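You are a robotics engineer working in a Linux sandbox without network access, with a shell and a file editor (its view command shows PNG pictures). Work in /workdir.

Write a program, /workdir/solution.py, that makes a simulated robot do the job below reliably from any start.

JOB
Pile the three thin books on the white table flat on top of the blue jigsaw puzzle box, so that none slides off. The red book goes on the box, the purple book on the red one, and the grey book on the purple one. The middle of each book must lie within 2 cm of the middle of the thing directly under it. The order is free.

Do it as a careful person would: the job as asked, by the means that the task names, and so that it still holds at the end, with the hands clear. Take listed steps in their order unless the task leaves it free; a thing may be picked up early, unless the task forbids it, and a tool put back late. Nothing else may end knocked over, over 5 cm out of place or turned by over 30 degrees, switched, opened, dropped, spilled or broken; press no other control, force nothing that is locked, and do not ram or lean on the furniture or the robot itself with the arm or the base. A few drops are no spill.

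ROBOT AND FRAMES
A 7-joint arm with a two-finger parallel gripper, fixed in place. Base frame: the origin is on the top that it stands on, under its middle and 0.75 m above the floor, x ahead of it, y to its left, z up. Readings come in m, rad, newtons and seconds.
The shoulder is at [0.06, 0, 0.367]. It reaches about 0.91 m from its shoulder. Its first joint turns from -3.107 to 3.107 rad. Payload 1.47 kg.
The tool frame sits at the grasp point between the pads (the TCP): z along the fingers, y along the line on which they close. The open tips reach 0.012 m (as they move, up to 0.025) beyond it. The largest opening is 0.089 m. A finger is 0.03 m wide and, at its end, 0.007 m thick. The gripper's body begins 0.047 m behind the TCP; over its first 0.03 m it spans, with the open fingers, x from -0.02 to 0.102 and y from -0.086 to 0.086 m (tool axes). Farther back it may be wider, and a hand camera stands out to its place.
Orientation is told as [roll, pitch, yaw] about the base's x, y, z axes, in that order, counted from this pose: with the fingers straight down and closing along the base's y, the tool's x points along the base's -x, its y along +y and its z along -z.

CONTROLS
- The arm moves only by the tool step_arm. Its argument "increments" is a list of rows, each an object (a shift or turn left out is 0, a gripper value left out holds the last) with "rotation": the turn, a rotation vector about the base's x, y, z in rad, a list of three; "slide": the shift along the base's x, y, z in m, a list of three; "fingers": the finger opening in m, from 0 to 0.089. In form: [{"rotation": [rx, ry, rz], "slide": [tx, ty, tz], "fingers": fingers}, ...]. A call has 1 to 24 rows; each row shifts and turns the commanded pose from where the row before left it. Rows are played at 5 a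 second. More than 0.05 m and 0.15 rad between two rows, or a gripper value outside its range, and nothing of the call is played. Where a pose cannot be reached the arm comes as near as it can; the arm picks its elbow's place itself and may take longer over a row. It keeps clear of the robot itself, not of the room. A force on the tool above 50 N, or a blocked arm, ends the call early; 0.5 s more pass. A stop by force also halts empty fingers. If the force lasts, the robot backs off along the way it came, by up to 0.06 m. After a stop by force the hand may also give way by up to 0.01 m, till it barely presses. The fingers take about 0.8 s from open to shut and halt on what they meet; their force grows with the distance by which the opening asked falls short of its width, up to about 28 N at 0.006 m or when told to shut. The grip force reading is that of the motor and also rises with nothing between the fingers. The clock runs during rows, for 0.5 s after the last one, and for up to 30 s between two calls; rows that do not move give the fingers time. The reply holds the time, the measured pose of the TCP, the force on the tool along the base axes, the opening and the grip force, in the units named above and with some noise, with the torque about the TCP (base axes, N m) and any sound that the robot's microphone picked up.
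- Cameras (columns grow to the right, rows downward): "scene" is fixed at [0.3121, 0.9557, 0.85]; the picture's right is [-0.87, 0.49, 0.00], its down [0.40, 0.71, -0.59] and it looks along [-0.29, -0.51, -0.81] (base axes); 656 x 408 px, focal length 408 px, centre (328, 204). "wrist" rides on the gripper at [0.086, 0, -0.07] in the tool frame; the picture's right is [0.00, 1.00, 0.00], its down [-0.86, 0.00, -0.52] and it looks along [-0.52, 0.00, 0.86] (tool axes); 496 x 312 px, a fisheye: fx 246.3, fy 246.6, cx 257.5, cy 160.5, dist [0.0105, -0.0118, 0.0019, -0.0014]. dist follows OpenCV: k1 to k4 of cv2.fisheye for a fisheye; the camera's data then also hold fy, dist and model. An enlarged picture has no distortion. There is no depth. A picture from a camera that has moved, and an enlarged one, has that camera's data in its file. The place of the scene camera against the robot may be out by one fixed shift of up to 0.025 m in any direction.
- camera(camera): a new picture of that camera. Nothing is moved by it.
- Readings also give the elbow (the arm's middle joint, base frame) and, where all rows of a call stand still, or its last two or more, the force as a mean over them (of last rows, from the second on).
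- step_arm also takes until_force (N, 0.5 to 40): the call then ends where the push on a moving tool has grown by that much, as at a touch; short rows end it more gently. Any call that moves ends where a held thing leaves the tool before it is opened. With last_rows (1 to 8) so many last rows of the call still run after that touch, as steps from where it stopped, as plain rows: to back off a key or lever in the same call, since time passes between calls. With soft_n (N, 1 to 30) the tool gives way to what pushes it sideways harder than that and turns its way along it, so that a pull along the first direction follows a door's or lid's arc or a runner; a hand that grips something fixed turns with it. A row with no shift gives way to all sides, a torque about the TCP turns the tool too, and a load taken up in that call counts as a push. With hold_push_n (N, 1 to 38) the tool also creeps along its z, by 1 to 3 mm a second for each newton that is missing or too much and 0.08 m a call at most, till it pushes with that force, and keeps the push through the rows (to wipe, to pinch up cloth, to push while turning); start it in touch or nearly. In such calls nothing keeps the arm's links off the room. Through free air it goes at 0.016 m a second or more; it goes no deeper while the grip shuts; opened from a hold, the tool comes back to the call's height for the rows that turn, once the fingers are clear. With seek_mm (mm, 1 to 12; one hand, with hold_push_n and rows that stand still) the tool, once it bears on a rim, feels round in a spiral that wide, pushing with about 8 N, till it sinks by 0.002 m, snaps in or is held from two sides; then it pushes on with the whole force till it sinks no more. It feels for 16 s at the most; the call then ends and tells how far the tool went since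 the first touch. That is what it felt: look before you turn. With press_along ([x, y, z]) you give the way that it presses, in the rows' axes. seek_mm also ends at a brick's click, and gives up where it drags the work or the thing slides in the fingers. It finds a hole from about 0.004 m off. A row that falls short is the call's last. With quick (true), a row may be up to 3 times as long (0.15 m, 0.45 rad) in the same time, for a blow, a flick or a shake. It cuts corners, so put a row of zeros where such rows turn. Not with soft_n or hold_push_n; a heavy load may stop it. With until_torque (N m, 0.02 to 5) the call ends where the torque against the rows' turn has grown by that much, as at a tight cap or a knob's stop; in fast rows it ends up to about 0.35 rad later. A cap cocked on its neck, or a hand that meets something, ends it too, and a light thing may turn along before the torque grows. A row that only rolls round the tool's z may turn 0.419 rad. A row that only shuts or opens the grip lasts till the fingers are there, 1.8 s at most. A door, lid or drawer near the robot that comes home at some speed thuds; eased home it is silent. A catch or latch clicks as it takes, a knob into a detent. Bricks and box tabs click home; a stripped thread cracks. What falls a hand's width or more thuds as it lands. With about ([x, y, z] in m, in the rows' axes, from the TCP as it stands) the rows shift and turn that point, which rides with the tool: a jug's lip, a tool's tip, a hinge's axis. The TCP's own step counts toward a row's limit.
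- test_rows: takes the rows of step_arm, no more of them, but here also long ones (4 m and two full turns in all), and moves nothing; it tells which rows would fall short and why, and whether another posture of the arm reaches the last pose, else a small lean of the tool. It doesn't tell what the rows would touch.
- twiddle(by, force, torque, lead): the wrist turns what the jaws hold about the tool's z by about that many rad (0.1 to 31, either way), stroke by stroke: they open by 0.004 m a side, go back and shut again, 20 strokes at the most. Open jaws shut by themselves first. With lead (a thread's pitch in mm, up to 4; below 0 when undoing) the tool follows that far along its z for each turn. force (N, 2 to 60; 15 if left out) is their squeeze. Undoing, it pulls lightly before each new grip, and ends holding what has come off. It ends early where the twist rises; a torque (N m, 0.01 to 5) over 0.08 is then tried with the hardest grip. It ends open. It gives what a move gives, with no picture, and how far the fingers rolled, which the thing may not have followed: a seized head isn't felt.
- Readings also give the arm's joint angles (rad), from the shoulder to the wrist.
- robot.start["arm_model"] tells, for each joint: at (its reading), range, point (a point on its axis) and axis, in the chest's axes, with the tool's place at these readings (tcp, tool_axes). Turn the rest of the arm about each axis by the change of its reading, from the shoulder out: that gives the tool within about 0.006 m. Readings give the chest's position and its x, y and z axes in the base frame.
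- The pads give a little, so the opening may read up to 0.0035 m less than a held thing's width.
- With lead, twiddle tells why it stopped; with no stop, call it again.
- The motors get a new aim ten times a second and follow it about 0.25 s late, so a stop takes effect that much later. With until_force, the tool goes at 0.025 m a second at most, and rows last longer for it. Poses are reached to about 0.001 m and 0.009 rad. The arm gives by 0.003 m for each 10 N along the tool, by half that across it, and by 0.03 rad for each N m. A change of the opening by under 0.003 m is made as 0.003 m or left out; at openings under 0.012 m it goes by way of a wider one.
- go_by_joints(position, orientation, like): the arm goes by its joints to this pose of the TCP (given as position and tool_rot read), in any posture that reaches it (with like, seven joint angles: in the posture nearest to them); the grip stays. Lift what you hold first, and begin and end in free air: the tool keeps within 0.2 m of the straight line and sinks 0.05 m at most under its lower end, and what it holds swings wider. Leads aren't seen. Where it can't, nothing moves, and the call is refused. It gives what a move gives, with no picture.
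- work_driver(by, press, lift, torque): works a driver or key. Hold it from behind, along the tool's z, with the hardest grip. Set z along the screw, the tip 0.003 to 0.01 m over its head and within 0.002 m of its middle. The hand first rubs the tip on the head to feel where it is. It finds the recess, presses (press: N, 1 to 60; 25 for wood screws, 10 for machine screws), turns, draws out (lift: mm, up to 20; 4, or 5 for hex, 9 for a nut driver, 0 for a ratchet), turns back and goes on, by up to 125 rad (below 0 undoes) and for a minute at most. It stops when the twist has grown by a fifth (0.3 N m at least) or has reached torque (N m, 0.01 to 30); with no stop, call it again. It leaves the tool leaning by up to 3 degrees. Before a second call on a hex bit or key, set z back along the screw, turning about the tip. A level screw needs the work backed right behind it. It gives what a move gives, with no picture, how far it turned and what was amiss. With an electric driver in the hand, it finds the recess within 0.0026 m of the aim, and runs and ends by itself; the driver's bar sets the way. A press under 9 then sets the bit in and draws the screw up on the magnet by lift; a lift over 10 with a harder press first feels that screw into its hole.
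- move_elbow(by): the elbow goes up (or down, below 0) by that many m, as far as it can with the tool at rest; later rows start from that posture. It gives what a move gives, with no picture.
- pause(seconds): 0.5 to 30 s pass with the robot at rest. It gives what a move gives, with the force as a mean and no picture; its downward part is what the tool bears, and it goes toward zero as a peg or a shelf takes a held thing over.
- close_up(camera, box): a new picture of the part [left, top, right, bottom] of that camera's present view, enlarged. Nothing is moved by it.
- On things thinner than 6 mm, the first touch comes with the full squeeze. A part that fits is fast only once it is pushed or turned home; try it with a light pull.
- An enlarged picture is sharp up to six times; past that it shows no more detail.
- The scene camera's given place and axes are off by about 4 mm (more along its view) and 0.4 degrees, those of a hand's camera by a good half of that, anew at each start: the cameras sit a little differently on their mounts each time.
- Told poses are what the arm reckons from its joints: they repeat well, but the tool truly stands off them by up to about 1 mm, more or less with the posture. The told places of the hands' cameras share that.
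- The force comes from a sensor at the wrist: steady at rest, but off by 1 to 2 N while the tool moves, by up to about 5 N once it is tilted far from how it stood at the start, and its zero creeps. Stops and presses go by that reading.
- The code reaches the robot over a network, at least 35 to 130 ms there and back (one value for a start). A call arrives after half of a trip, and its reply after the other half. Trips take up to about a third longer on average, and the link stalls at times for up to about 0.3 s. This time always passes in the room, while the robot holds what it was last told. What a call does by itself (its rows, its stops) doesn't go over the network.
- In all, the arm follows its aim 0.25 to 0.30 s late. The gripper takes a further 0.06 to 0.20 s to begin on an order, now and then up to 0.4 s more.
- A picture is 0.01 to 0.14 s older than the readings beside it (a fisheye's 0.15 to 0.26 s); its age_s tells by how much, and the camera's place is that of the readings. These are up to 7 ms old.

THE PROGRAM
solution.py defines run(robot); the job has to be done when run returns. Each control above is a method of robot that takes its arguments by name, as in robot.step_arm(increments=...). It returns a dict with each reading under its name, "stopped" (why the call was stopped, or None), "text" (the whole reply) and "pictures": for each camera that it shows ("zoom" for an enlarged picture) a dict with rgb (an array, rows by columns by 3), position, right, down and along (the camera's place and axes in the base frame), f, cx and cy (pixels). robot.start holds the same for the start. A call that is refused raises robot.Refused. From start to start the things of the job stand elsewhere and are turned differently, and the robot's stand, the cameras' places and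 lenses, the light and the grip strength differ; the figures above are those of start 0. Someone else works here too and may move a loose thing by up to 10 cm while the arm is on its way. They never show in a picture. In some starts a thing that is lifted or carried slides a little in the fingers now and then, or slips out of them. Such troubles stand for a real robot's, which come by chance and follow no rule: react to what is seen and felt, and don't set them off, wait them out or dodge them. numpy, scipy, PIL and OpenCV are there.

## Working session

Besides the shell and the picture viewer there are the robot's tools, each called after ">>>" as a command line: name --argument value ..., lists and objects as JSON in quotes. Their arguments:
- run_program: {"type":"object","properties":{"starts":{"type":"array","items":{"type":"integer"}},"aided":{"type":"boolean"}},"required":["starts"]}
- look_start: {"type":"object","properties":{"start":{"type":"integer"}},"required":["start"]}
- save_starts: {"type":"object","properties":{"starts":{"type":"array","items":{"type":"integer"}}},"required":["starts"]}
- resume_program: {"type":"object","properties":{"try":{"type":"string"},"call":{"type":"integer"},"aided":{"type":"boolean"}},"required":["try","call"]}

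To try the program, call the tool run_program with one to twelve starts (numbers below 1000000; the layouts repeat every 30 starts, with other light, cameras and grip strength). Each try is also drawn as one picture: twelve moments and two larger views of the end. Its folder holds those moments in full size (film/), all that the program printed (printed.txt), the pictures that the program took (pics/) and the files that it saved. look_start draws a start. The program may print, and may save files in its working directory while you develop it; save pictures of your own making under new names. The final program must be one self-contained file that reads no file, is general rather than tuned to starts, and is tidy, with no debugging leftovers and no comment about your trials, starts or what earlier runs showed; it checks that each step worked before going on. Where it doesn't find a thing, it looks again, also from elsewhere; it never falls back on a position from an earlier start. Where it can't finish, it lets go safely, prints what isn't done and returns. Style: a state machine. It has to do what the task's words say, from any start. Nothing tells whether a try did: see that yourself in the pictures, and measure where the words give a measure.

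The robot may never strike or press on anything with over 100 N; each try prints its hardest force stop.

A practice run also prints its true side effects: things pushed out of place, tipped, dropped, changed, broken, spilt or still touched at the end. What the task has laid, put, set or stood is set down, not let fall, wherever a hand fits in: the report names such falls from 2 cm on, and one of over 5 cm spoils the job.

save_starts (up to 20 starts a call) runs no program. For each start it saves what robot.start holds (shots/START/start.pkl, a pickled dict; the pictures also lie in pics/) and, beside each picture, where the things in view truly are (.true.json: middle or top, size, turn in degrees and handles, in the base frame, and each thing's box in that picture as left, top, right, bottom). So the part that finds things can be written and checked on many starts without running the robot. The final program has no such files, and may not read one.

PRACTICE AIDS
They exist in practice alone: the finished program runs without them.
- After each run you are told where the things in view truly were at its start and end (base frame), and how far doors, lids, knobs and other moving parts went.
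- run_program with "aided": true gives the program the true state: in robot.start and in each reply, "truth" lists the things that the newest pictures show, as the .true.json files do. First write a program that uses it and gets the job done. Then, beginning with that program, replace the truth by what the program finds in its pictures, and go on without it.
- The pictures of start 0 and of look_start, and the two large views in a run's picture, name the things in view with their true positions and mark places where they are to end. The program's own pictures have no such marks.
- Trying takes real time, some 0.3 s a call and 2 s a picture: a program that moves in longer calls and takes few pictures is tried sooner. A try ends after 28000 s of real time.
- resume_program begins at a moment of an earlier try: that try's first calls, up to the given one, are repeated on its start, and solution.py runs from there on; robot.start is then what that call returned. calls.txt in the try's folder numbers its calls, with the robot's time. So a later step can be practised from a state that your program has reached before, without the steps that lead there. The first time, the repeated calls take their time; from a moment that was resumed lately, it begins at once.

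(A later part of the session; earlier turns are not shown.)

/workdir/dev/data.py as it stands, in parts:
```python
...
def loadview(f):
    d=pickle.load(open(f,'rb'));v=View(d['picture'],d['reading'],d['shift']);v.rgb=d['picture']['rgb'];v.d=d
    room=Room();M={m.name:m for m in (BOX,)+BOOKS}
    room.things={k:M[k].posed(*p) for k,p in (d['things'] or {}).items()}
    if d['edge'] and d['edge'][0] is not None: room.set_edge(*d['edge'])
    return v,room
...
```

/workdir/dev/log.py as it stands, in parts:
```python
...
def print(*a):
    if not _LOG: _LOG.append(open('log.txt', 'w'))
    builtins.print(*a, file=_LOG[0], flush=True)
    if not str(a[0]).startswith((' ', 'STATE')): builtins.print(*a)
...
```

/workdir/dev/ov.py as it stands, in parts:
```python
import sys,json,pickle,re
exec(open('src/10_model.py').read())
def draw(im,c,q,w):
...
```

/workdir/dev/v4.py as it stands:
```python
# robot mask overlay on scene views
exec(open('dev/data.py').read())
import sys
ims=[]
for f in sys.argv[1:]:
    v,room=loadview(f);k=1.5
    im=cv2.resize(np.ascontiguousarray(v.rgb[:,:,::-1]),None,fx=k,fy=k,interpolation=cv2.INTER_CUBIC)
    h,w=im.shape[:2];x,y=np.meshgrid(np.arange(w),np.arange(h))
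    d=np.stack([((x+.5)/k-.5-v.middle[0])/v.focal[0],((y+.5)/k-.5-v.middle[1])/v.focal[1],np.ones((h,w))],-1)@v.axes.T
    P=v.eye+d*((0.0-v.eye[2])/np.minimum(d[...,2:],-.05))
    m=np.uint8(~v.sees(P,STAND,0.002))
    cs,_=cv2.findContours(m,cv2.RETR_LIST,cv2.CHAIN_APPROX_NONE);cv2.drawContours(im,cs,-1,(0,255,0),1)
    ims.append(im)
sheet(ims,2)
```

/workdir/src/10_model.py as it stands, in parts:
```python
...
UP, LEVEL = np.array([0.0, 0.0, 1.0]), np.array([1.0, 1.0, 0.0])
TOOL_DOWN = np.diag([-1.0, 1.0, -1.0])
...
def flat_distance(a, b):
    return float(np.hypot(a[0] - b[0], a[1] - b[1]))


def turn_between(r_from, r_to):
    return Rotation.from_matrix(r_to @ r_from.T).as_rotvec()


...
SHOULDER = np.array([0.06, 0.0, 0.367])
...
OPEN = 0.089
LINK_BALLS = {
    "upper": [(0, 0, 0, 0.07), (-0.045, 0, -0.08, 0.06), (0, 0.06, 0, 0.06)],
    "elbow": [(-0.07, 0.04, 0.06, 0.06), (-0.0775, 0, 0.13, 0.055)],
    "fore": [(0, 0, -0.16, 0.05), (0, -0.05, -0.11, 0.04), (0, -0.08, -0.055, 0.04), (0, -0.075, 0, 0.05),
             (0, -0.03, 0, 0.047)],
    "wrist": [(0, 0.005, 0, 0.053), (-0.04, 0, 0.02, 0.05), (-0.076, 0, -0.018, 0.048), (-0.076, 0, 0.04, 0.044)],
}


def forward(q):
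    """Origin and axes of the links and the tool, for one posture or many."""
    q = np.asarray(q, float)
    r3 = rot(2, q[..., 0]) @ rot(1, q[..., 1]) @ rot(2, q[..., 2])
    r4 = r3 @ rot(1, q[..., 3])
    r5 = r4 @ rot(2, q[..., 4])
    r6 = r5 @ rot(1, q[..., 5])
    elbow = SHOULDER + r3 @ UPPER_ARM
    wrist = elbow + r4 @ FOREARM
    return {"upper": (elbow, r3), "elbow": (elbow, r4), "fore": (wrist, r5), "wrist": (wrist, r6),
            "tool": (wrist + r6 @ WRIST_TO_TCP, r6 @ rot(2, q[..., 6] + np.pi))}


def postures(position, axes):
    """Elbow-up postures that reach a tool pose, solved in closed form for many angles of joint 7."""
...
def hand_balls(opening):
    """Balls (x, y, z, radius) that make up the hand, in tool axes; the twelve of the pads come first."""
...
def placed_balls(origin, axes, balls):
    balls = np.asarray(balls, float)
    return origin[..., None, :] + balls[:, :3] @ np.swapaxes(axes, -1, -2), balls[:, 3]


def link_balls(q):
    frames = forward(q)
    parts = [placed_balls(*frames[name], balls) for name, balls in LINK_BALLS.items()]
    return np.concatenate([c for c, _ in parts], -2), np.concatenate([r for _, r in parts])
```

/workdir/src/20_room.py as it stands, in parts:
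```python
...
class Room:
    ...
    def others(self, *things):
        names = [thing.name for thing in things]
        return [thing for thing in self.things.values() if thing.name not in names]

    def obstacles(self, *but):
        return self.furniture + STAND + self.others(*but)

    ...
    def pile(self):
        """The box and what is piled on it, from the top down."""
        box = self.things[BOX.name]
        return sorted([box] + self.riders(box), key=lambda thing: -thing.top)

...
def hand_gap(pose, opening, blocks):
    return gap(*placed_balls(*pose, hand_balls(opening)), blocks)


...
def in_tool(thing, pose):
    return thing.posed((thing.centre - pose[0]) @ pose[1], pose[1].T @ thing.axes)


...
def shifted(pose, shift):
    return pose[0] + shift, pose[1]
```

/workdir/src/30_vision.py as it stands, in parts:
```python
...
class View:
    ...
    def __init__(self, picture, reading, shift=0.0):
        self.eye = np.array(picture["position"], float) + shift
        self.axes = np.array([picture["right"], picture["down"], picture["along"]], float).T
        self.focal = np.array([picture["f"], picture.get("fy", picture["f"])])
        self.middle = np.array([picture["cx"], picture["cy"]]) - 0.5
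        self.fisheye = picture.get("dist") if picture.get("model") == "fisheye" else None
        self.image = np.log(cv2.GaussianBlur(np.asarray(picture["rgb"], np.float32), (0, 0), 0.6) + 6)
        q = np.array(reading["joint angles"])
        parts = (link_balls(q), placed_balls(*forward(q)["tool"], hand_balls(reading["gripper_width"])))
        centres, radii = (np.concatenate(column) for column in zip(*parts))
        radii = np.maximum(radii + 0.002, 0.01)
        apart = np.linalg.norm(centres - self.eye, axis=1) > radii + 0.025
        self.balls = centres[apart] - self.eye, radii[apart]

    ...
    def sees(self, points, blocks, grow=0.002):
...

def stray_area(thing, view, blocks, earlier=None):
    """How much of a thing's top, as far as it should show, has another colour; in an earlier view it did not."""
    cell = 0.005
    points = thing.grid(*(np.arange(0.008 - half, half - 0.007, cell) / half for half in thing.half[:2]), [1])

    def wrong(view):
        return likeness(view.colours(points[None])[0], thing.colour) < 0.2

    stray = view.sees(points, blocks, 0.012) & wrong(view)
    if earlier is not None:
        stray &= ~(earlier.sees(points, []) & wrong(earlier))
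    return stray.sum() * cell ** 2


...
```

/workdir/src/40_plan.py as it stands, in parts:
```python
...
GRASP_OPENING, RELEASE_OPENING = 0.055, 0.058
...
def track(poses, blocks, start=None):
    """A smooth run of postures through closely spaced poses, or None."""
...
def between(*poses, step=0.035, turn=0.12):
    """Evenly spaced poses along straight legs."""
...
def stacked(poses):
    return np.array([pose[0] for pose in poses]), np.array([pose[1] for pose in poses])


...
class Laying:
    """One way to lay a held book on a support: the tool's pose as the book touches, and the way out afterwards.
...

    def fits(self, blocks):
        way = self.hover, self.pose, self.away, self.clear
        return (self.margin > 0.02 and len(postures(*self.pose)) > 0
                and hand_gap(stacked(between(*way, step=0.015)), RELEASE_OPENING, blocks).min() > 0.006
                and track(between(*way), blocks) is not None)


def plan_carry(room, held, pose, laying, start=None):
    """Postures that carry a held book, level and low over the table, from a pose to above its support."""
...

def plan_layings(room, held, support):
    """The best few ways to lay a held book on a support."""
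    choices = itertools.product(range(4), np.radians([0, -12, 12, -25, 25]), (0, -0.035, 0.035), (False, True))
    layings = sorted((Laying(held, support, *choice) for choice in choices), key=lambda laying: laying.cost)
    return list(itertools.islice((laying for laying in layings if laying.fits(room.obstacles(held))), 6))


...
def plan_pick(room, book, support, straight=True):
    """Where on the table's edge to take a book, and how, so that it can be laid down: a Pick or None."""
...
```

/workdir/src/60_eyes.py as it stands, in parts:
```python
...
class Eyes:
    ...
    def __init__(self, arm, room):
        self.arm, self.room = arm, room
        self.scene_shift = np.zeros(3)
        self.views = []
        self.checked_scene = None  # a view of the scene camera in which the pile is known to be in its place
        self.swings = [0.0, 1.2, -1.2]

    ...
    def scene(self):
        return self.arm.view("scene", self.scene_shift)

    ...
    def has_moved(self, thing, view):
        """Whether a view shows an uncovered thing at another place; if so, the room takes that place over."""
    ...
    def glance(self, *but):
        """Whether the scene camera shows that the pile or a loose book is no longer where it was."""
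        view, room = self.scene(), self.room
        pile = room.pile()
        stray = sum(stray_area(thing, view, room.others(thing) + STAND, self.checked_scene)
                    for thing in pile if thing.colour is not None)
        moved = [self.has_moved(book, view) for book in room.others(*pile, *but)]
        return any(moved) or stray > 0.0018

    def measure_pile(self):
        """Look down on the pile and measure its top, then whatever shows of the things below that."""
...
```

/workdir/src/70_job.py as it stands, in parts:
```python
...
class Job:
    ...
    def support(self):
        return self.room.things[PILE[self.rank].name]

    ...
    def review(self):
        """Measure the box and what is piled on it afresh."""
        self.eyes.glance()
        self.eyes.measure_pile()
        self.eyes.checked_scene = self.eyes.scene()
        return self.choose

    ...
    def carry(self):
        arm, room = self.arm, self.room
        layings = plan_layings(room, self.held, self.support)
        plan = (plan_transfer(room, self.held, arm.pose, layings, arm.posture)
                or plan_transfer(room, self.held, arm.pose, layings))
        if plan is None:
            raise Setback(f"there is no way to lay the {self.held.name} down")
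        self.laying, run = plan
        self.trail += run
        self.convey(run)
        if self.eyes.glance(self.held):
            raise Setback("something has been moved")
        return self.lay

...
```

View /workdir/dev/a.png

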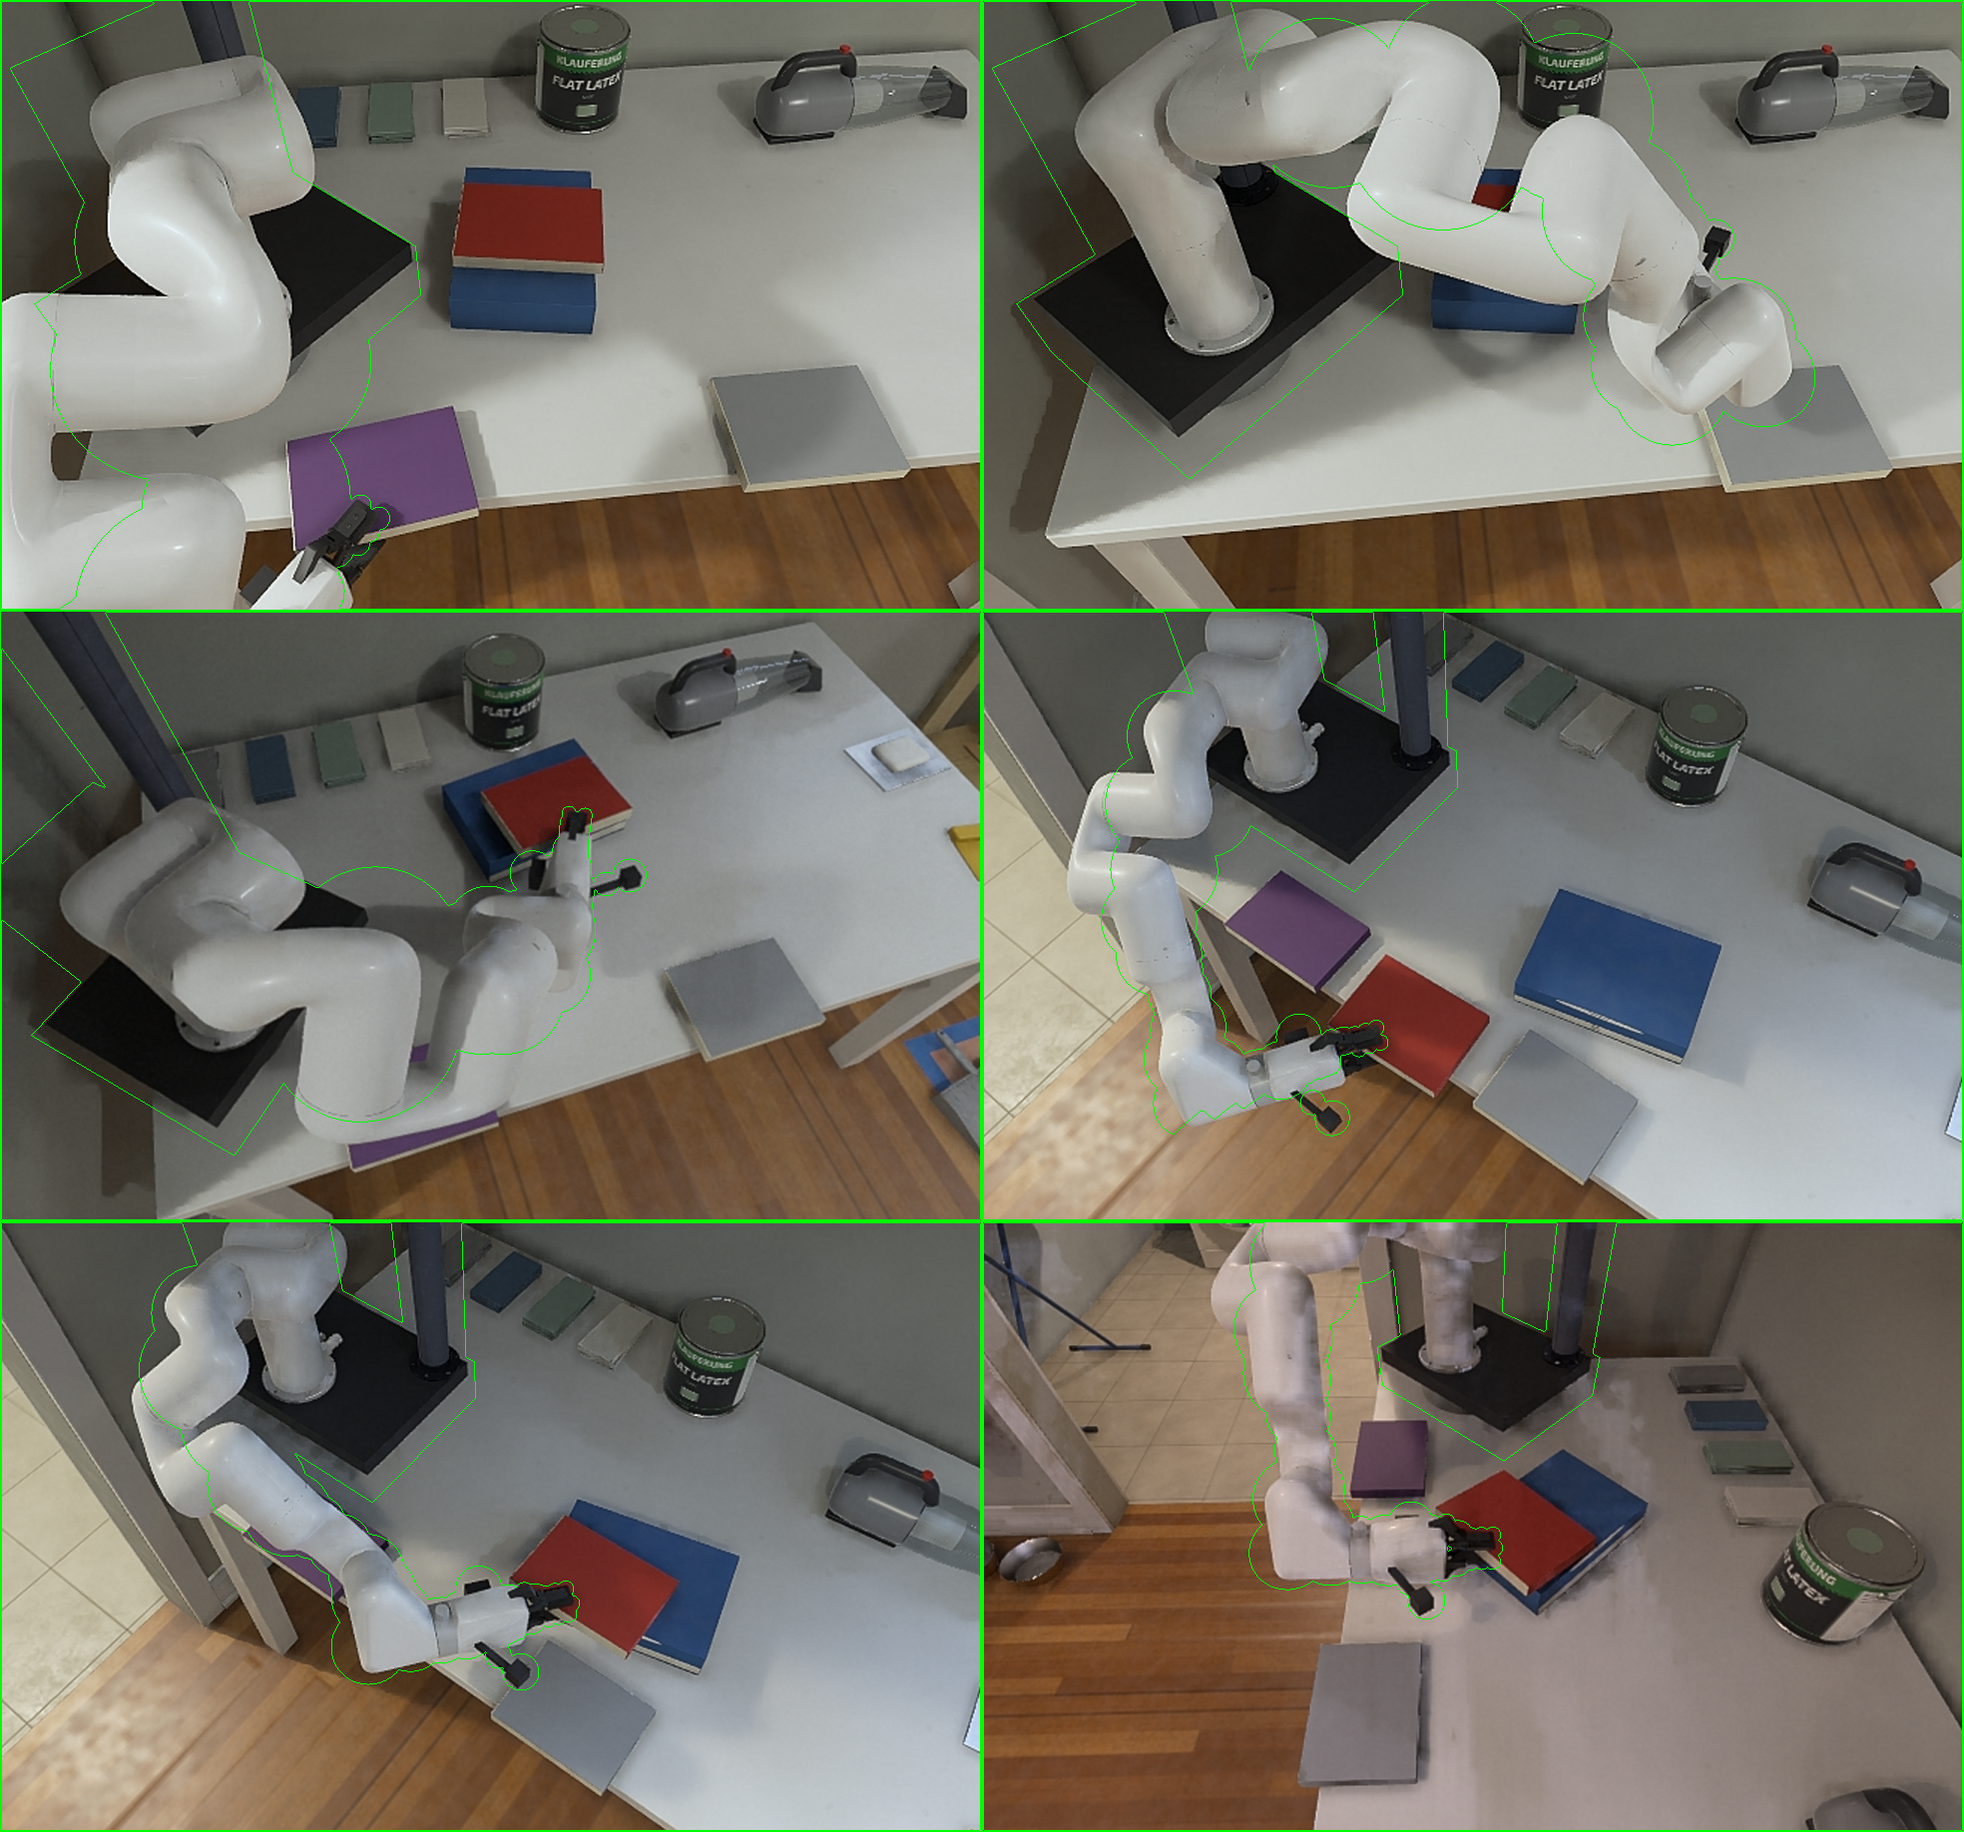

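```bash
cd /workdir && export OMP_NUM_THREADS=1 && python3 - <<'EOF'
p='src/10_model.py';s=open(p).read()
a=s.index('LINK_BALLS = {');b=s.index('def forward')
s=s[:a]+'''LINK_BALLS = {
    "upper": [(-0.0525, 0, -0.13, 0.055), (-0.04, 0, -0.065, 0.055), (0, 0, 0, 0.06), (0, -0.055, 0, 0.056)],
    "elbow": [(0, -0.09, 0, 0.053), (-0.035, -0.09, 0.04, 0.045), (-0.07, -0.085, 0.08, 0.047),
              (-0.0775, -0.04, 0.09, 0.046), (-0.0775, 0, 0.1, 0.05), (-0.0775, 0, 0.14, 0.046)],
    "fore": [(0, 0, -0.16, 0.05), (0, -0.05, -0.11, 0.04), (0, -0.08, -0.055, 0.04), (0, -0.075, 0, 0.05),
             (0, -0.03, 0, 0.047)],
    "wrist": [(0, 0.005, 0, 0.053), (-0.04, 0, 0.02, 0.05), (-0.076, 0, -0.018, 0.048), (-0.076, 0, 0.04, 0.044)],
}


'''+s[b:]
open(p,'w').write(s)
EOF
sed -i 's/v.sees(P,STAND,0.002)/v.sees(P,[],-0.002)/' dev/v4.py
python3 dev/v4.py runs/013_start12/view0{36,37}.pkl runs/013_start9/view018.pkl runs/011_start5/view0{17,18}.pkl runs/013_start2/view024.pkl
```

```text
(no output)
```

View /workdir/dev/a.png

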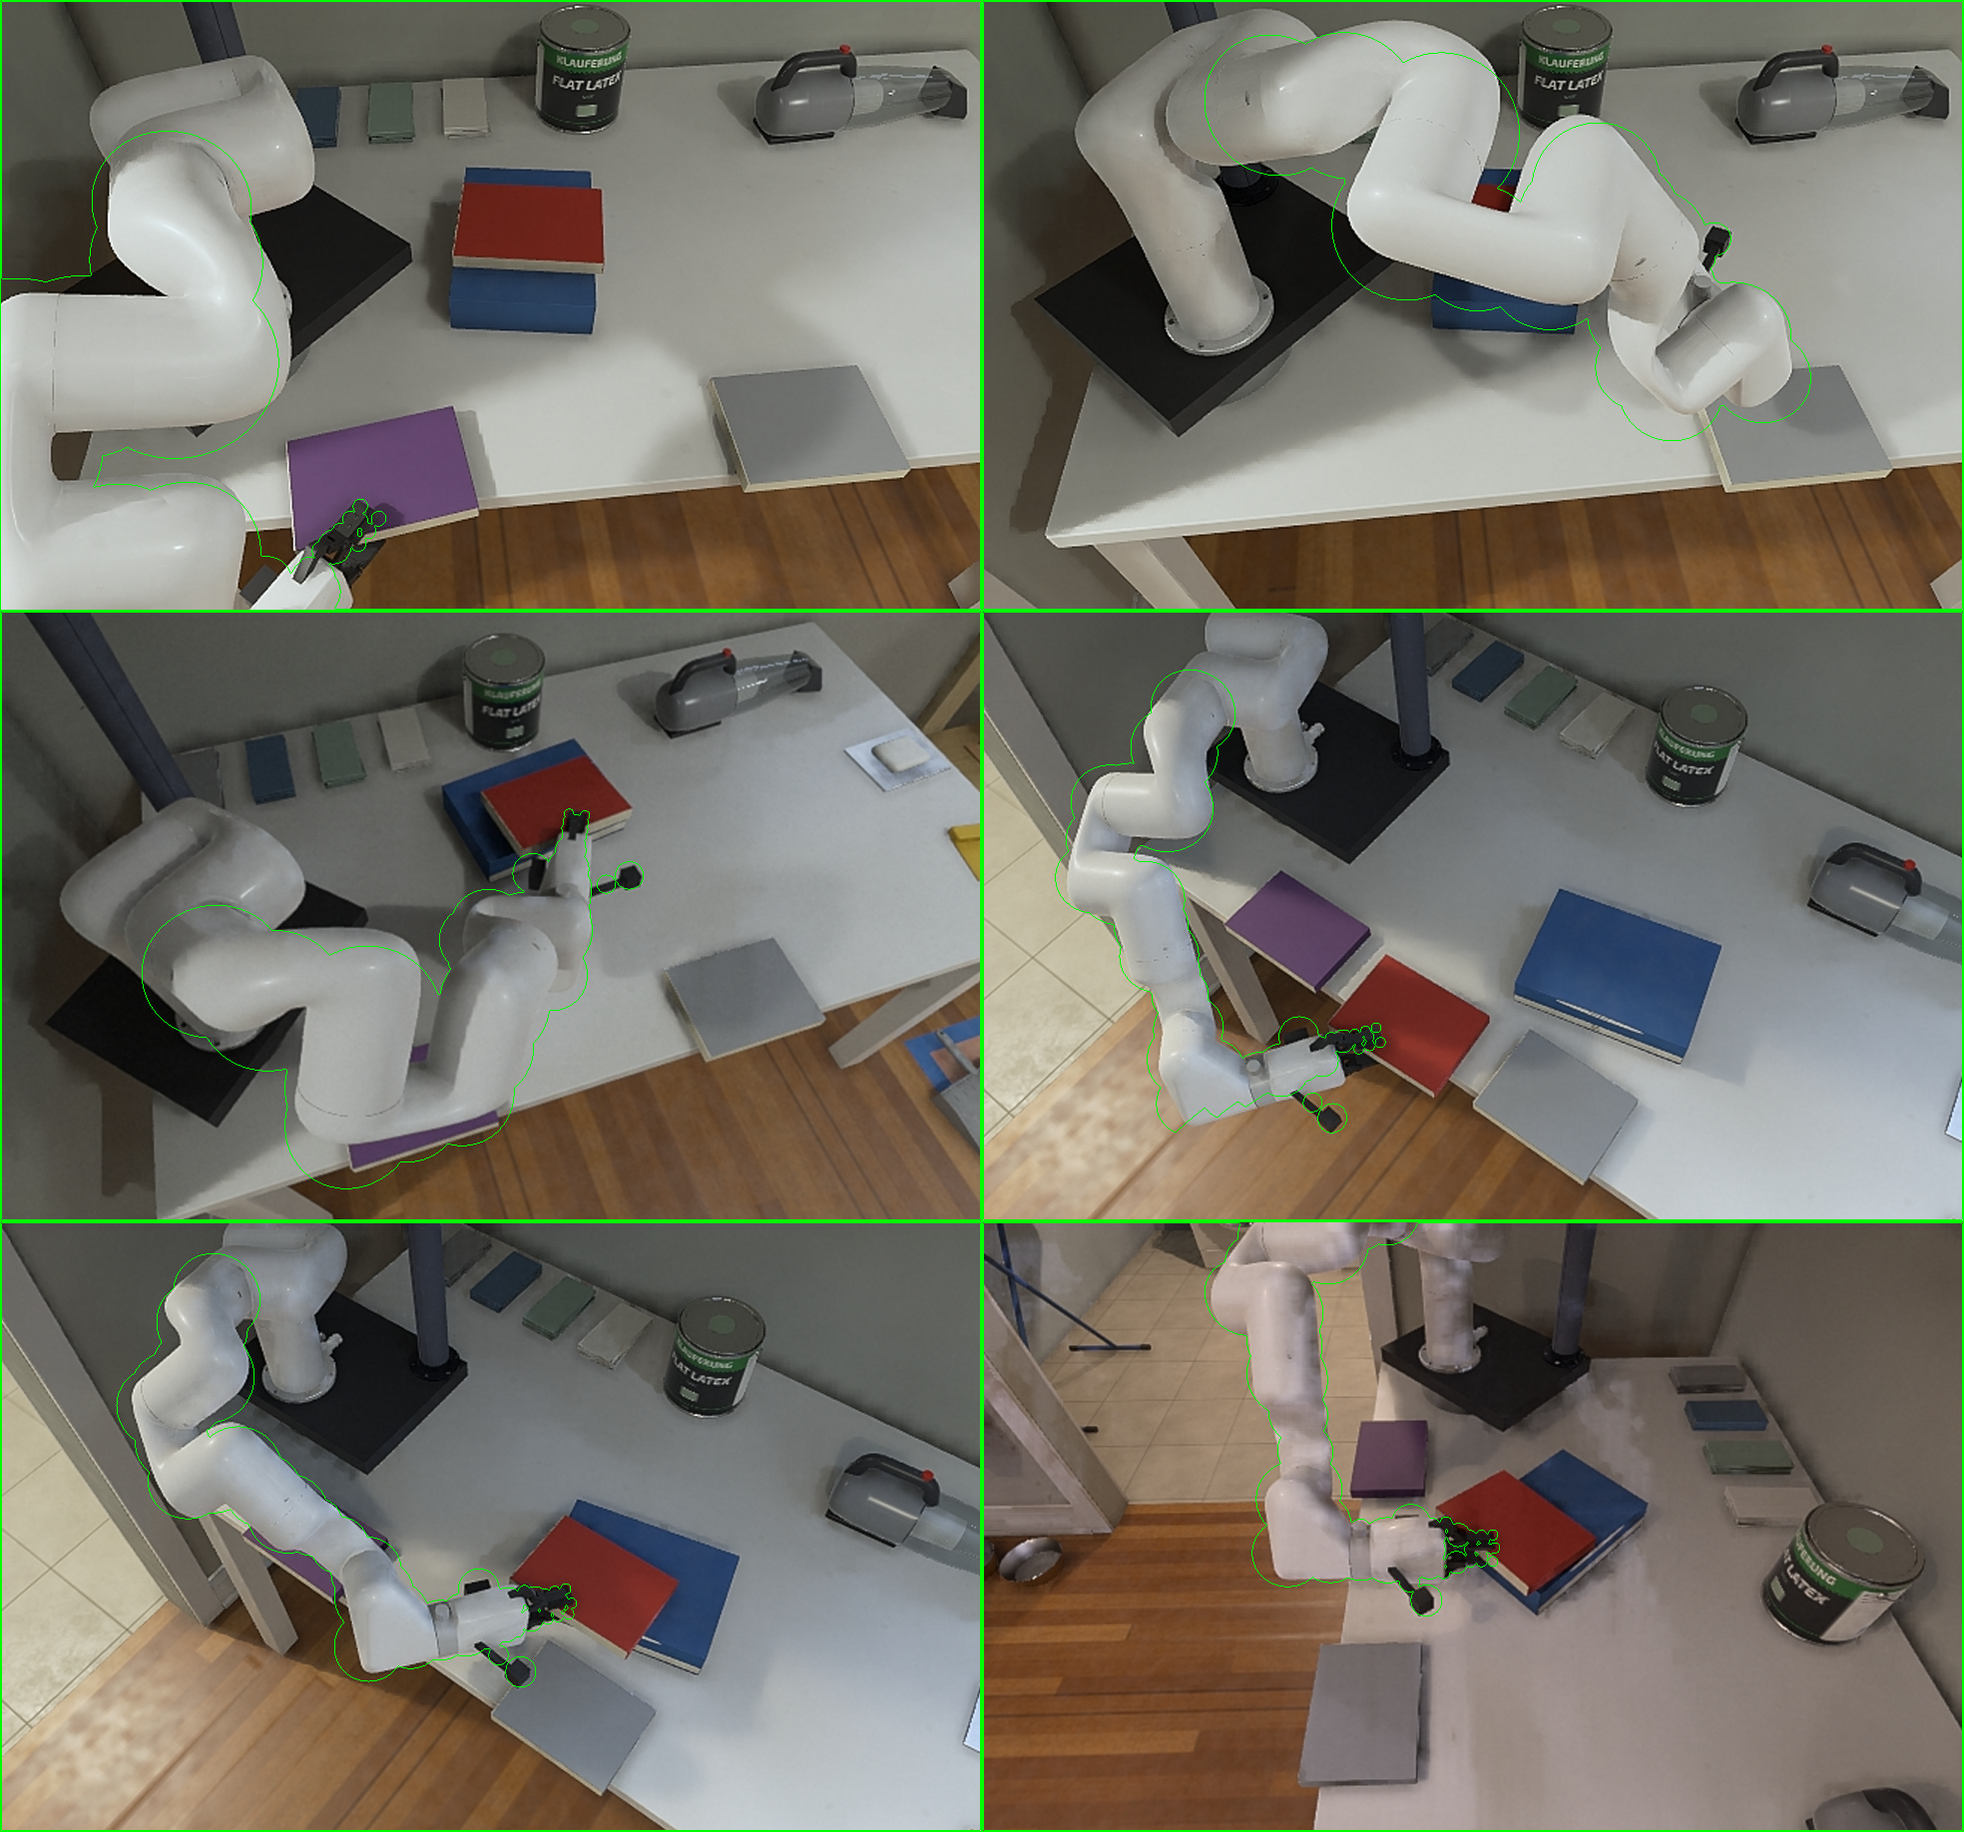

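```bash
cd /workdir && export OMP_NUM_THREADS=1 && python3 - <<'EOF'
p='src/10_model.py';s=open(p).read()
s=s.replace('''    "upper": [(-0.0525, 0, -0.13, 0.055), (-0.04, 0, -0.065, 0.055), (0, 0, 0, 0.06), (0, -0.055, 0, 0.056)],
    "elbow": [(0, -0.09, 0, 0.053), (-0.035, -0.09, 0.04, 0.045), (-0.07, -0.085, 0.08, 0.047),
              (-0.0775, -0.04, 0.09, 0.046), (-0.0775, 0, 0.1, 0.05), (-0.0775, 0, 0.14, 0.046)],''','''    "upper": [(-0.045, 0, -0.08, 0.058), (0, 0.015, -0.01, 0.06), (0, -0.04, 0, 0.053)],
    "elbow": [(0, -0.08, 0, 0.053), (-0.035, -0.082, 0.04, 0.045), (-0.07, -0.078, 0.08, 0.047),
              (-0.0775, -0.04, 0.09, 0.046), (-0.0775, 0.004, 0.1, 0.05), (-0.0775, 0, 0.14, 0.046)],''')
open(p,'w').write(s)
p='src/30_vision.py';s=open(p).read()
s=s.replace('''        parts = (link_balls(q), placed_balls(*forward(q)["tool"], hand_balls(reading["gripper_width"])))
''','''        hand = placed_balls(*forward(q)["tool"], hand_balls(reading["gripper_width"]))
        parts = (([SHOULDER], [0.14]), link_balls(q), hand)
''')
open(p,'w').write(s)
EOF
grep -n -B3 'no way to lay' runs/013_start12/log.txt | cut -c1-260; grep -n 'picture .* scene' runs/013_start12/log.txt | awk -F: '{print $1, $2}' | cut -c1-40 | sed -n '48,75p' | tr '\n' ';'
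```

```text
829-  END lift cpu 0.0 red[0.217 0.365 0.072] 34 err[-3 -1  1] pur[ 0.313 -0.013  0.026] 65 err[ 1  2 14] jig[0.211 0.366 0.03 ] -54 err[-2  0  0] gre[0.647 0.35  0.011] 45 err[0 0 0]
830-STATE carry 1
831-  END carry cpu 0.1 red[0.217 0.365 0.072] 34 err[-3 -1  1] pur[ 0.313 -0.013  0.026] 65 err[ 1  2 14] jig[0.211 0.366 0.03 ] -54 err[-2  0  0] gre[0.647 0.35  0.011] 45 err[0 0 0]
832:carry: there is no way to lay the purple book down
--
942-  END lift cpu 0.0 red[0.217 0.365 0.072] 35 err[-3 -1  1] pur[ 0.313 -0.015  0.027] 66 err[ 0  2 15] jig[0.211 0.366 0.03 ] -54 err[-2  0  0] gre[0.647 0.35  0.011] 45 err[0 0 0]
943-STATE carry 1
944-  END carry cpu 0.1 red[0.217 0.365 0.072] 35 err[-3 -1  1] pur[ 0.313 -0.015  0.027] 66 err[ 0  2 15] jig[0.211 0.366 0.03 ] -54 err[-2  0  0] gre[0.647 0.35  0.011] 45 err[0 0 0]
945:carry: there is no way to lay the purple book down
--
992-  END lift cpu 0.0 red[0.217 0.365 0.072] 35 err[-3 -1  1] pur[ 0.313 -0.014  0.026] 66 err[ 1  2 14] jig[0.211 0.366 0.03 ] -54 err[-2  0  0] gre[0.647 0.35  0.011] 45 err[0 0 0]
993-STATE carry 1
994-  END carry cpu 0.1 red[0.217 0.365 0.072] 35 err[-3 -1  1] pur[ 0.313 -0.014  0.026] 66 err[ 1  2 14] jig[0.211 0.366 0.03 ] -54 err[-2  0  0] gre[0.647 0.35  0.011] 45 err[0 0 0]
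995:carry: there is no way to lay the purple book down
566       picture 76 scene [('red', [0.2;574       picture 78 scene [('red', [0.2;586       picture 79 scene [('red', [0.2;599       picture 82 scene [('red', [0.2;611       picture 83 scene [('red', [0.2;624       picture 84 scene [('red', [0.2;643       picture 85 scene [('red', [0.2;651       picture 87 scene [('red', [0.2;659       picture 89 scene [('red', [0.2;671       picture 90 scene [('red', [0.2;686       picture 91 scene [('red', [0.2;706       picture 92 scene [('red', [0.2;715       picture 94 scene [('red', [0.2;722       picture 96 scene [('red', [0.2;734       picture 97 scene [('red', [0.2;747       picture 98 scene [('red', [0.2;766       picture 99 scene [('red', [0.2;778       picture 101 scene [('red', [0.;785       picture 103 scene [('red', [0.;797       picture 104 scene [('red', [0.;810       picture 107 scene [('red', [0.;822       picture 108 scene [('red', [0.;844       picture 109 scene [('red', [0.;852       picture 111 scene [('red', [0.;860       picture 113 scene [('red', [0.;872       picture 114 scene [('red', [0.;887       picture 115 scene [('red', [0.;907       picture 116 scene [('red', [0.;
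```

```bash
cd /workdir && export OMP_NUM_THREADS=1 && sed -n 812,831p runs/013_start12/log.txt | cut -c1-220 && cat > dev/t9.py <<'EOF'
exec(open('dev/data.py').read())
import sys
v,room=loadview(sys.argv[1]);r=v.d['reading']
pose=np.array(r['position']),Rotation.from_euler("xyz", r["tool_rot"]).as_matrix() @ TOOL_DOWN
book=room.things['purple book'];sup=room.things['red book']
pick=plan_pick(room,book,sup)
print(pick.book is book,pick.way[-1][0],pose[0],turn_between(pose[1],pick.way[-1][1]))
for nm,p in (('ideal',pick.way[-1]),('real',pose)):
    held=in_tool(book,p);L=plan_layings(room,held,sup)
    print(nm,[(round(l.cost,2),round(l.margin,4)) for l in L],[plan_carry(room,held,shifted(p,.015*UP),l) is not None for l in L])
    ch=list(itertools.product(range(4), np.radians([0, -12, 12, -25, 25]), (0, -0.035, 0.035), (False, True)))
    for c in ch:
        l=Laying(held,sup,*c);way=l.hover,l.pose,l.away,l.clear;blocks=room.obstacles(held)
        hg=hand_gap(stacked(between(*way, step=0.015)), RELEASE_OPENING, blocks).min()
        if l.margin>.015 and hg>.003 and len(postures(*l.pose)): print('  ',np.round(c,2),'%.4f %.4f'%(l.margin,hg),track(between(*way), blocks) is not None)
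EOF
python3 dev/t9.py runs/013_start12/view108.pkl
```

```text
  END locate cpu 0.3 red[0.217 0.365 0.072] 34 err[-3 -1  1] pur[ 0.313 -0.013  0.012] 65 err[ 1  2 -1] jig[0.211 0.366 0.03 ] -54 err[-2  0  0] gre[0.647 0.35  0.011] 45 err[0 0 0]
STATE plan 1
  END plan cpu 2.3 red[0.217 0.365 0.072] 34 err[-3 -1  1] pur[ 0.313 -0.013  0.012] 65 err[ 1  2 -1] jig[0.211 0.366 0.03 ] -54 err[-2  0  0] gre[0.647 0.35  0.011] 45 err[0 0 0]
STATE grasp 1
    775.0 step_arm {'n': 1} p[0.3147, 0.0415, 0.2067] r[0.0, 0.363, 1.517] F[0.0, -0.4, -0.7] M[0.0, 0.0, -0.01] w0.0554 g0 q[0.54, -0.42, -0.14, 2.81, -0.47, 0.97, 2.35] 
    778.0 go_by_joints {'dq': 0.0} p[0.3337, -0.0486, 0.1858] r[0.525, -0.768, 2.161] F[-0.1, -0.9, -0.8] M[0.08, 0.07, -0.11] w0.0554 g0 q[-0.04, 0.37, -0.18, 2.12, 0.09, 1.56, 0.47] 
    780.9 go_by_joints {'dq': 0.03} p[0.3792, -0.1418, 0.1215] r[-1.571, 0.0, -2.845] F[0.2, -0.4, 0.3] M[-0.05, -0.03, 0.02] w0.0554 g0 q[-0.65, 1.15, -0.2, 1.44, 0.64, 2.14, -1.4] 
    782.6 step_arm {'n': 5} p[0.3792, -0.1412, 0.0116] r[-1.573, 0.0, -2.845] F[0.1, -0.8, -0.1] M[-0.01, -0.01, 0.0] w0.0554 g0 q[-0.71, 1.48, -0.14, 1.13, 0.64, 2.08, -1.38] 
    786.5 step_arm {'until_force': 6, 'n': 16} p[0.3547, -0.0662, 0.0116] r[-1.573, 0.0, -2.836] F[0.3, -0.2, 0.3] M[-0.06, -0.03, 0.02] w0.0554 g0 q[-0.58, 1.32, -0.14, 1.52, 0.68, 1.89, -1.49] 
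    787.6 pause {} p[0.355, -0.0663, 0.0115] r[-1.573, 0.0, -2.836] F[0.2, -0.4, 0.0] M[-0.02, -0.01, 0.01] w0.0554 g0 q[-0.58, 1.32, -0.14, 1.52, 0.68, 1.89, -1.49] 
      picture 108 scene [('red', [0.22, 0.366, 0.071], 90), ('jig', [0.213, 0.366, 0.03], 0), ('pur', [0.312, -0.015, 0.012], 90), ('gre', [0.647, 0.35, 0.011], 90)]
        refine gre span 0.006 -> [0.646 0.348 0.011] 44.4 score 0.94 moved 2
    789.2 step_arm {'n': 1} p[0.355, -0.0663, 0.0116] r[-1.573, 0.0, -2.836] F[0.7, -0.9, 1.3] M[-0.11, 0.03, 0.21] w0.0226 g21 q[-0.58, 1.32, -0.14, 1.52, 0.68, 1.89, -1.49] 
  END grasp cpu 0.1 red[0.217 0.365 0.072] 34 err[-3 -1  1] pur[ 0.313 -0.013  0.011] 65 err[ 1  2 -1] jig[0.211 0.366 0.03 ] -54 err[-2  0  0] gre[0.647 0.35  0.011] 45 err[0 0 0]
STATE lift 1
    790.5 step_arm {'n': 3} p[0.3548, -0.0664, 0.0264] r[-1.564, 0.004, -2.836] F[-0.3, -1.2, -4.3] M[-0.22, -0.2, -0.09] w0.0226 g21 q[-0.58, 1.27, -0.14, 1.57, 0.68, 1.89, -1.49] 
    791.6 pause {} p[0.355, -0.0663, 0.0265] r[-1.566, 0.003, -2.836] F[0.2, -1.0, -4.6] M[-0.19, -0.18, -0.02] w0.0226 g21 q[-0.58, 1.27, -0.14, 1.57, 0.68, 1.89, -1.49] 
  END lift cpu 0.0 red[0.217 0.365 0.072] 34 err[-3 -1  1] pur[ 0.313 -0.013  0.026] 65 err[ 1  2 14] jig[0.211 0.366 0.03 ] -54 err[-2  0  0] gre[0.647 0.35  0.011] 45 err[0 0 0]
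STATE carry 1
  END carry cpu 0.1 red[0.217 0.365 0.072] 34 err[-3 -1  1] pur[ 0.313 -0.013  0.026] 65 err[ 1  2 14] jig[0.211 0.366 0.03 ] -54 err[-2  0  0] gre[0.647 0.35  0.011] 45 err[0 0 0]
True [ 0.356 -0.066  0.011] [ 0.355 -0.066  0.011] [-0.002 -0.001 -0.007]
ideal [(np.float64(2.04), np.float64(0.0208)), (np.float64(2.09), np.float64(0.0208)), (np.float64(2.46), np.float64(0.0203)), (np.float64(2.46), np.float64(0.0202)), (np.float64(2.51), np.float64(0.0203)), (np.float64(2.51), np.float64(0.0202))] [True, True, True, True, True, True]
   [2. 0. 0. 0.] 0.0260 0.0117 False
   [2. 0. 0. 1.] 0.0260 0.0117 False
   [ 2.    0.   -0.04  0.  ] 0.0260 0.0117 False
   [ 2.    0.   -0.04  1.  ] 0.0260 0.0117 False
   [2.   0.   0.04 0.  ] 0.0260 0.0117 False
   [2.   0.   0.04 1.  ] 0.0260 0.0117 False
   [ 2.   -0.21  0.    0.  ] 0.0208 0.0109 True
   [ 2.   -0.21  0.    1.  ] 0.0208 0.0109 True
   [ 2.   -0.21 -0.04  0.  ] 0.0203 0.0114 True
   [ 2.   -0.21 -0.04  1.  ] 0.0203 0.0114 True
   [ 2.   -0.21  0.04  0.  ] 0.0202 0.0152 True
   [ 2.   -0.21  0.04  1.  ] 0.0202 0.0152 True
real [] []
   [2. 0. 0. 0.] 0.0250 0.0120 False
   [2. 0. 0. 1.] 0.0250 0.0120 False
   [ 2.    0.   -0.04  0.  ] 0.0250 0.0120 False
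   [ 2.    0.   -0.04  1.  ] 0.0250 0.0120 False
   [2.   0.   0.04 0.  ] 0.0250 0.0120 False
   [2.   0.   0.04 1.  ] 0.0250 0.0120 False
   [ 2.   -0.21  0.    0.  ] 0.0198 0.0111 True
   [ 2.   -0.21  0.    1.  ] 0.0198 0.0111 True
   [ 2.   -0.21 -0.04  0.  ] 0.0194 0.0115 True
   [ 2.   -0.21 -0.04  1.  ] 0.0194 0.0115 True
   [ 2.   -0.21  0.04  0.  ] 0.0192 0.0157 True
   [ 2.   -0.21  0.04  1.  ] 0.0192 0.0157 True
```

```bash
cd /workdir && export OMP_NUM_THREADS=1 && python3 - <<'EOF'
def sub(p,*pairs):
    s=open(p).read()
    for a,b in pairs:
        assert s.count(a)==1,(p,a,s.count(a))
        s=s.replace(a,b)
    open(p,'w').write(s)
sub('src/40_plan.py',
('''    def fits(self, blocks):
        way = self.hover, self.pose, self.away, self.clear
        return (self.margin > 0.02 and len(postures(*self.pose)) > 0
                and hand_gap(stacked(between(*way, step=0.015)), RELEASE_OPENING, blocks).min() > 0.006
''','''    def fits(self, blocks, slack):
        way = self.hover, self.pose, self.away, self.clear
        return (self.margin > 0.02 - slack and len(postures(*self.pose)) > 0
                and hand_gap(stacked(between(*way, step=0.015)), RELEASE_OPENING, blocks).min() > 0.007 - slack
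'''),
('''def plan_layings(room, held, support):
    """The best few ways to lay a held book on a support."""''','''def plan_layings(room, held, support, slack=0.0):
    """The best few ways to lay a held book on a support; `slack` narrows the margins that they keep."""'''),
('laying.fits(room.obstacles(held))), 6))','laying.fits(room.obstacles(held), slack)), 6))'))
sub('src/30_vision.py',
('''def stray_area(thing, view, blocks, earlier=None):
    """How much of a thing's top, as far as it should show, has another colour; in an earlier view it did not."""''',
'''def stray_area(thing, view, blocks, harmless=()):
    """How much of a thing's top, as far as it should show, has another colour that no harmless view shows too."""'''),
('''    if earlier is not None:
        stray &= ~(earlier.sees(points, []) & wrong(earlier))
''','''    for other in harmless:
        stray &= ~(other.sees(points, blocks) & wrong(other))
'''))
sub('src/60_eyes.py',
('''        self.checked_scene = None  # a view of the scene camera in which the pile is known to be in its place
''','''        self.alarms = []  # views of the scene camera in which the pile looked out of place
        self.false_alarms = []
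'''),
('''STAND, self.checked_scene)
                    for thing in pile if thing.colour is not None)
        moved = [self.has_moved(book, view) for book in room.others(*pile, *but)]
        return any(moved) or stray > 0.0018
''','''STAND, self.false_alarms)
                    for thing in pile if thing.colour is not None)
        moved = [self.has_moved(book, view) for book in room.others(*pile, *but)]
        if stray > 0.0018:
            self.alarms.append(view)
        return any(moved) or stray > 0.0018

    def review_pile(self):
        """Measure the pile afresh; if it is where it was, whatever made it look moved is ignored from now on."""
        before = self.room.pile()
        alarms, self.alarms = self.alarms, []
        self.measure_pile()
        still = all(flat_distance(thing.centre, self.room.things[thing.name].centre) < 0.01 for thing in before)
        self.false_alarms = self.false_alarms + alarms if still else []
'''))
sub('src/70_job.py',
('''        self.eyes.measure_pile()
        self.eyes.checked_scene = self.eyes.scene()
''','''        self.eyes.review_pile()
'''),
('''        layings = plan_layings(room, self.held, self.support)
''','''        layings = plan_layings(room, self.held, self.support) + plan_layings(room, self.held, self.support, 0.003)
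'''))
EOF
dev/build.sh && python3 dev/b2.py runs/013_start{2,3,8,9,10,12,13} 2>&1 | cut -c1-150; cat dev/p1.py
```

```text
659 [0. 0. 0.]
17.5 pur runs/013_start12/view063.pkl review
16.2 pur runs/013_start12/view135.pkl review
15.5 pur runs/013_start12/view101.pkl review
14.5 pur runs/013_start12/view045.pkl review
14.0 pur runs/013_start12/view074.pkl review
13.0 pur runs/013_start12/view099.pkl review
5.3 jig runs/013_start3/view019.pkl lay
0.0 red runs/013_start9/view047.pkl centre
0.0 red runs/013_start9/view045.pkl lay
0.0 red runs/013_start9/view044.pkl carry
0.0 red runs/013_start9/view043.pkl grasp
0.0 red runs/013_start9/view042.pkl locate
grasp 0.03 [ 4.75  6.45 36.95 55.25]
grasp 0.05 [ 27.   51.1  79.  103.5]
grasp 0.08 [ 81.75 110.95 139.25 180.  ]
carry 0.03 [0.    0.    0.    5.125]
carry 0.05 [0.    0.    0.    7.125]
carry 0.08 [ 0.   0.   4.3 36. ]
lay 0.03 [ 0.     2.475  5.9   19.5  ]
lay 0.05 [ 3.    11.775 17.65  70.   ]
lay 0.08 [ 17.5    30.775  53.95  116.25 ]
exec(open('dev/data.py').read())
import time,sys
mode=sys.argv[3] if len(sys.argv)>3 else ''
seed=int(sys.argv[4]) if len(sys.argv)>4 else 0
for s in range(int(sys.argv[1]),int(sys.argv[2])):
    rng=np.random.default_rng(seed*100+s)
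    d,T=load(s);room=true_room(T);row='%2d'%s
    if mode=='move':
        while True:
            m=list(T.values())[rng.integers(4)];m=T['jigsaw box'] if rng.random()<.3 else m
            t=m.posed(m.centre+direction(rng.uniform(0,7))*rng.uniform(.05,.1),m.axes)
            if slide_is_free(room,t,t) and room.depth(t.centre)>0.045: room.things[t.name]=t;break
        row+=' '+m.name[:3]
    support=room.things[BOX.name]
    for m in BOOKS:
        t0=time.time();book=room.things[m.name];note=''
        if mode=='drop':
            for k in range(200):
                f=rng.random();t=book.lying(room.point(.4,.03)*f+(1-f)*support.centre+rng.normal(0,.04,3),rng.uniform(0,7),0)
                if slide_is_free(room,t,t) and room.depth(t.centre)>0.02: book=room.things[m.name]=t;break
        if not plan_looks(book.centre,0.27,room.obstacles()): row+=' NOLOOK'
        r=plan_pick(room,book,support)
        if r is None:
            r=plan_pick(room,book,support,False);note+=' detour'
            if r and not plan_route(room,book,r.book): r=None
        if r is None:
            t=plan_making_room(room,book,support)
            if t is None: row+=' | NOPICK %.0fs'%(time.time()-t0);break
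            note=' ROOM '+t.name[:3];room.things[t.name]=t;support=room.things[support.name];r=plan_pick(room,book,support)
        target,way,_=r;held=in_tool(target,way[-1]);lay,run=plan_transfer(room,held,way[-1],plan_layings(room,held,support))
        for t in plan_route(room,book,target) if target is not book else []:
            if not plan_slide(room,room.things[m.name],t): note+=' NOSLIDE'
            room.things[m.name]=t
        room.things[m.name]=lay.book
        if not plan_looks(lay.book.centre,0.27,room.obstacles()): row+=' NOLOOK2'
        low=room.things[BOX.name]
        for b in BOOKS[:BOOKS.index(m)+1]:
            b=room.things[b.name];sh=(low.centre-b.centre)*[1,1,0]
            if np.linalg.norm(sh)>.005:
                if not plan_slide(room,b,b.moved(sh)): note+=' NOSLIDE2'+b.name[:3]
                for x in [b]+room.riders(b): room.things[x.name]=x.moved(sh)
            low=room.things[b.name]
        row+=' | ds%5.2f phi%3.0f c%.1f m%2.0f n%2d%s %.1fs'%((target.centre-book.centre)@room.along,np.degrees(np.arcsin(way[-1][1][:,2]@room.along)),lay.cost,lay.margin*1000,len(run),note,time.time()-t0)
        support=low
    print(row,flush=True)
```

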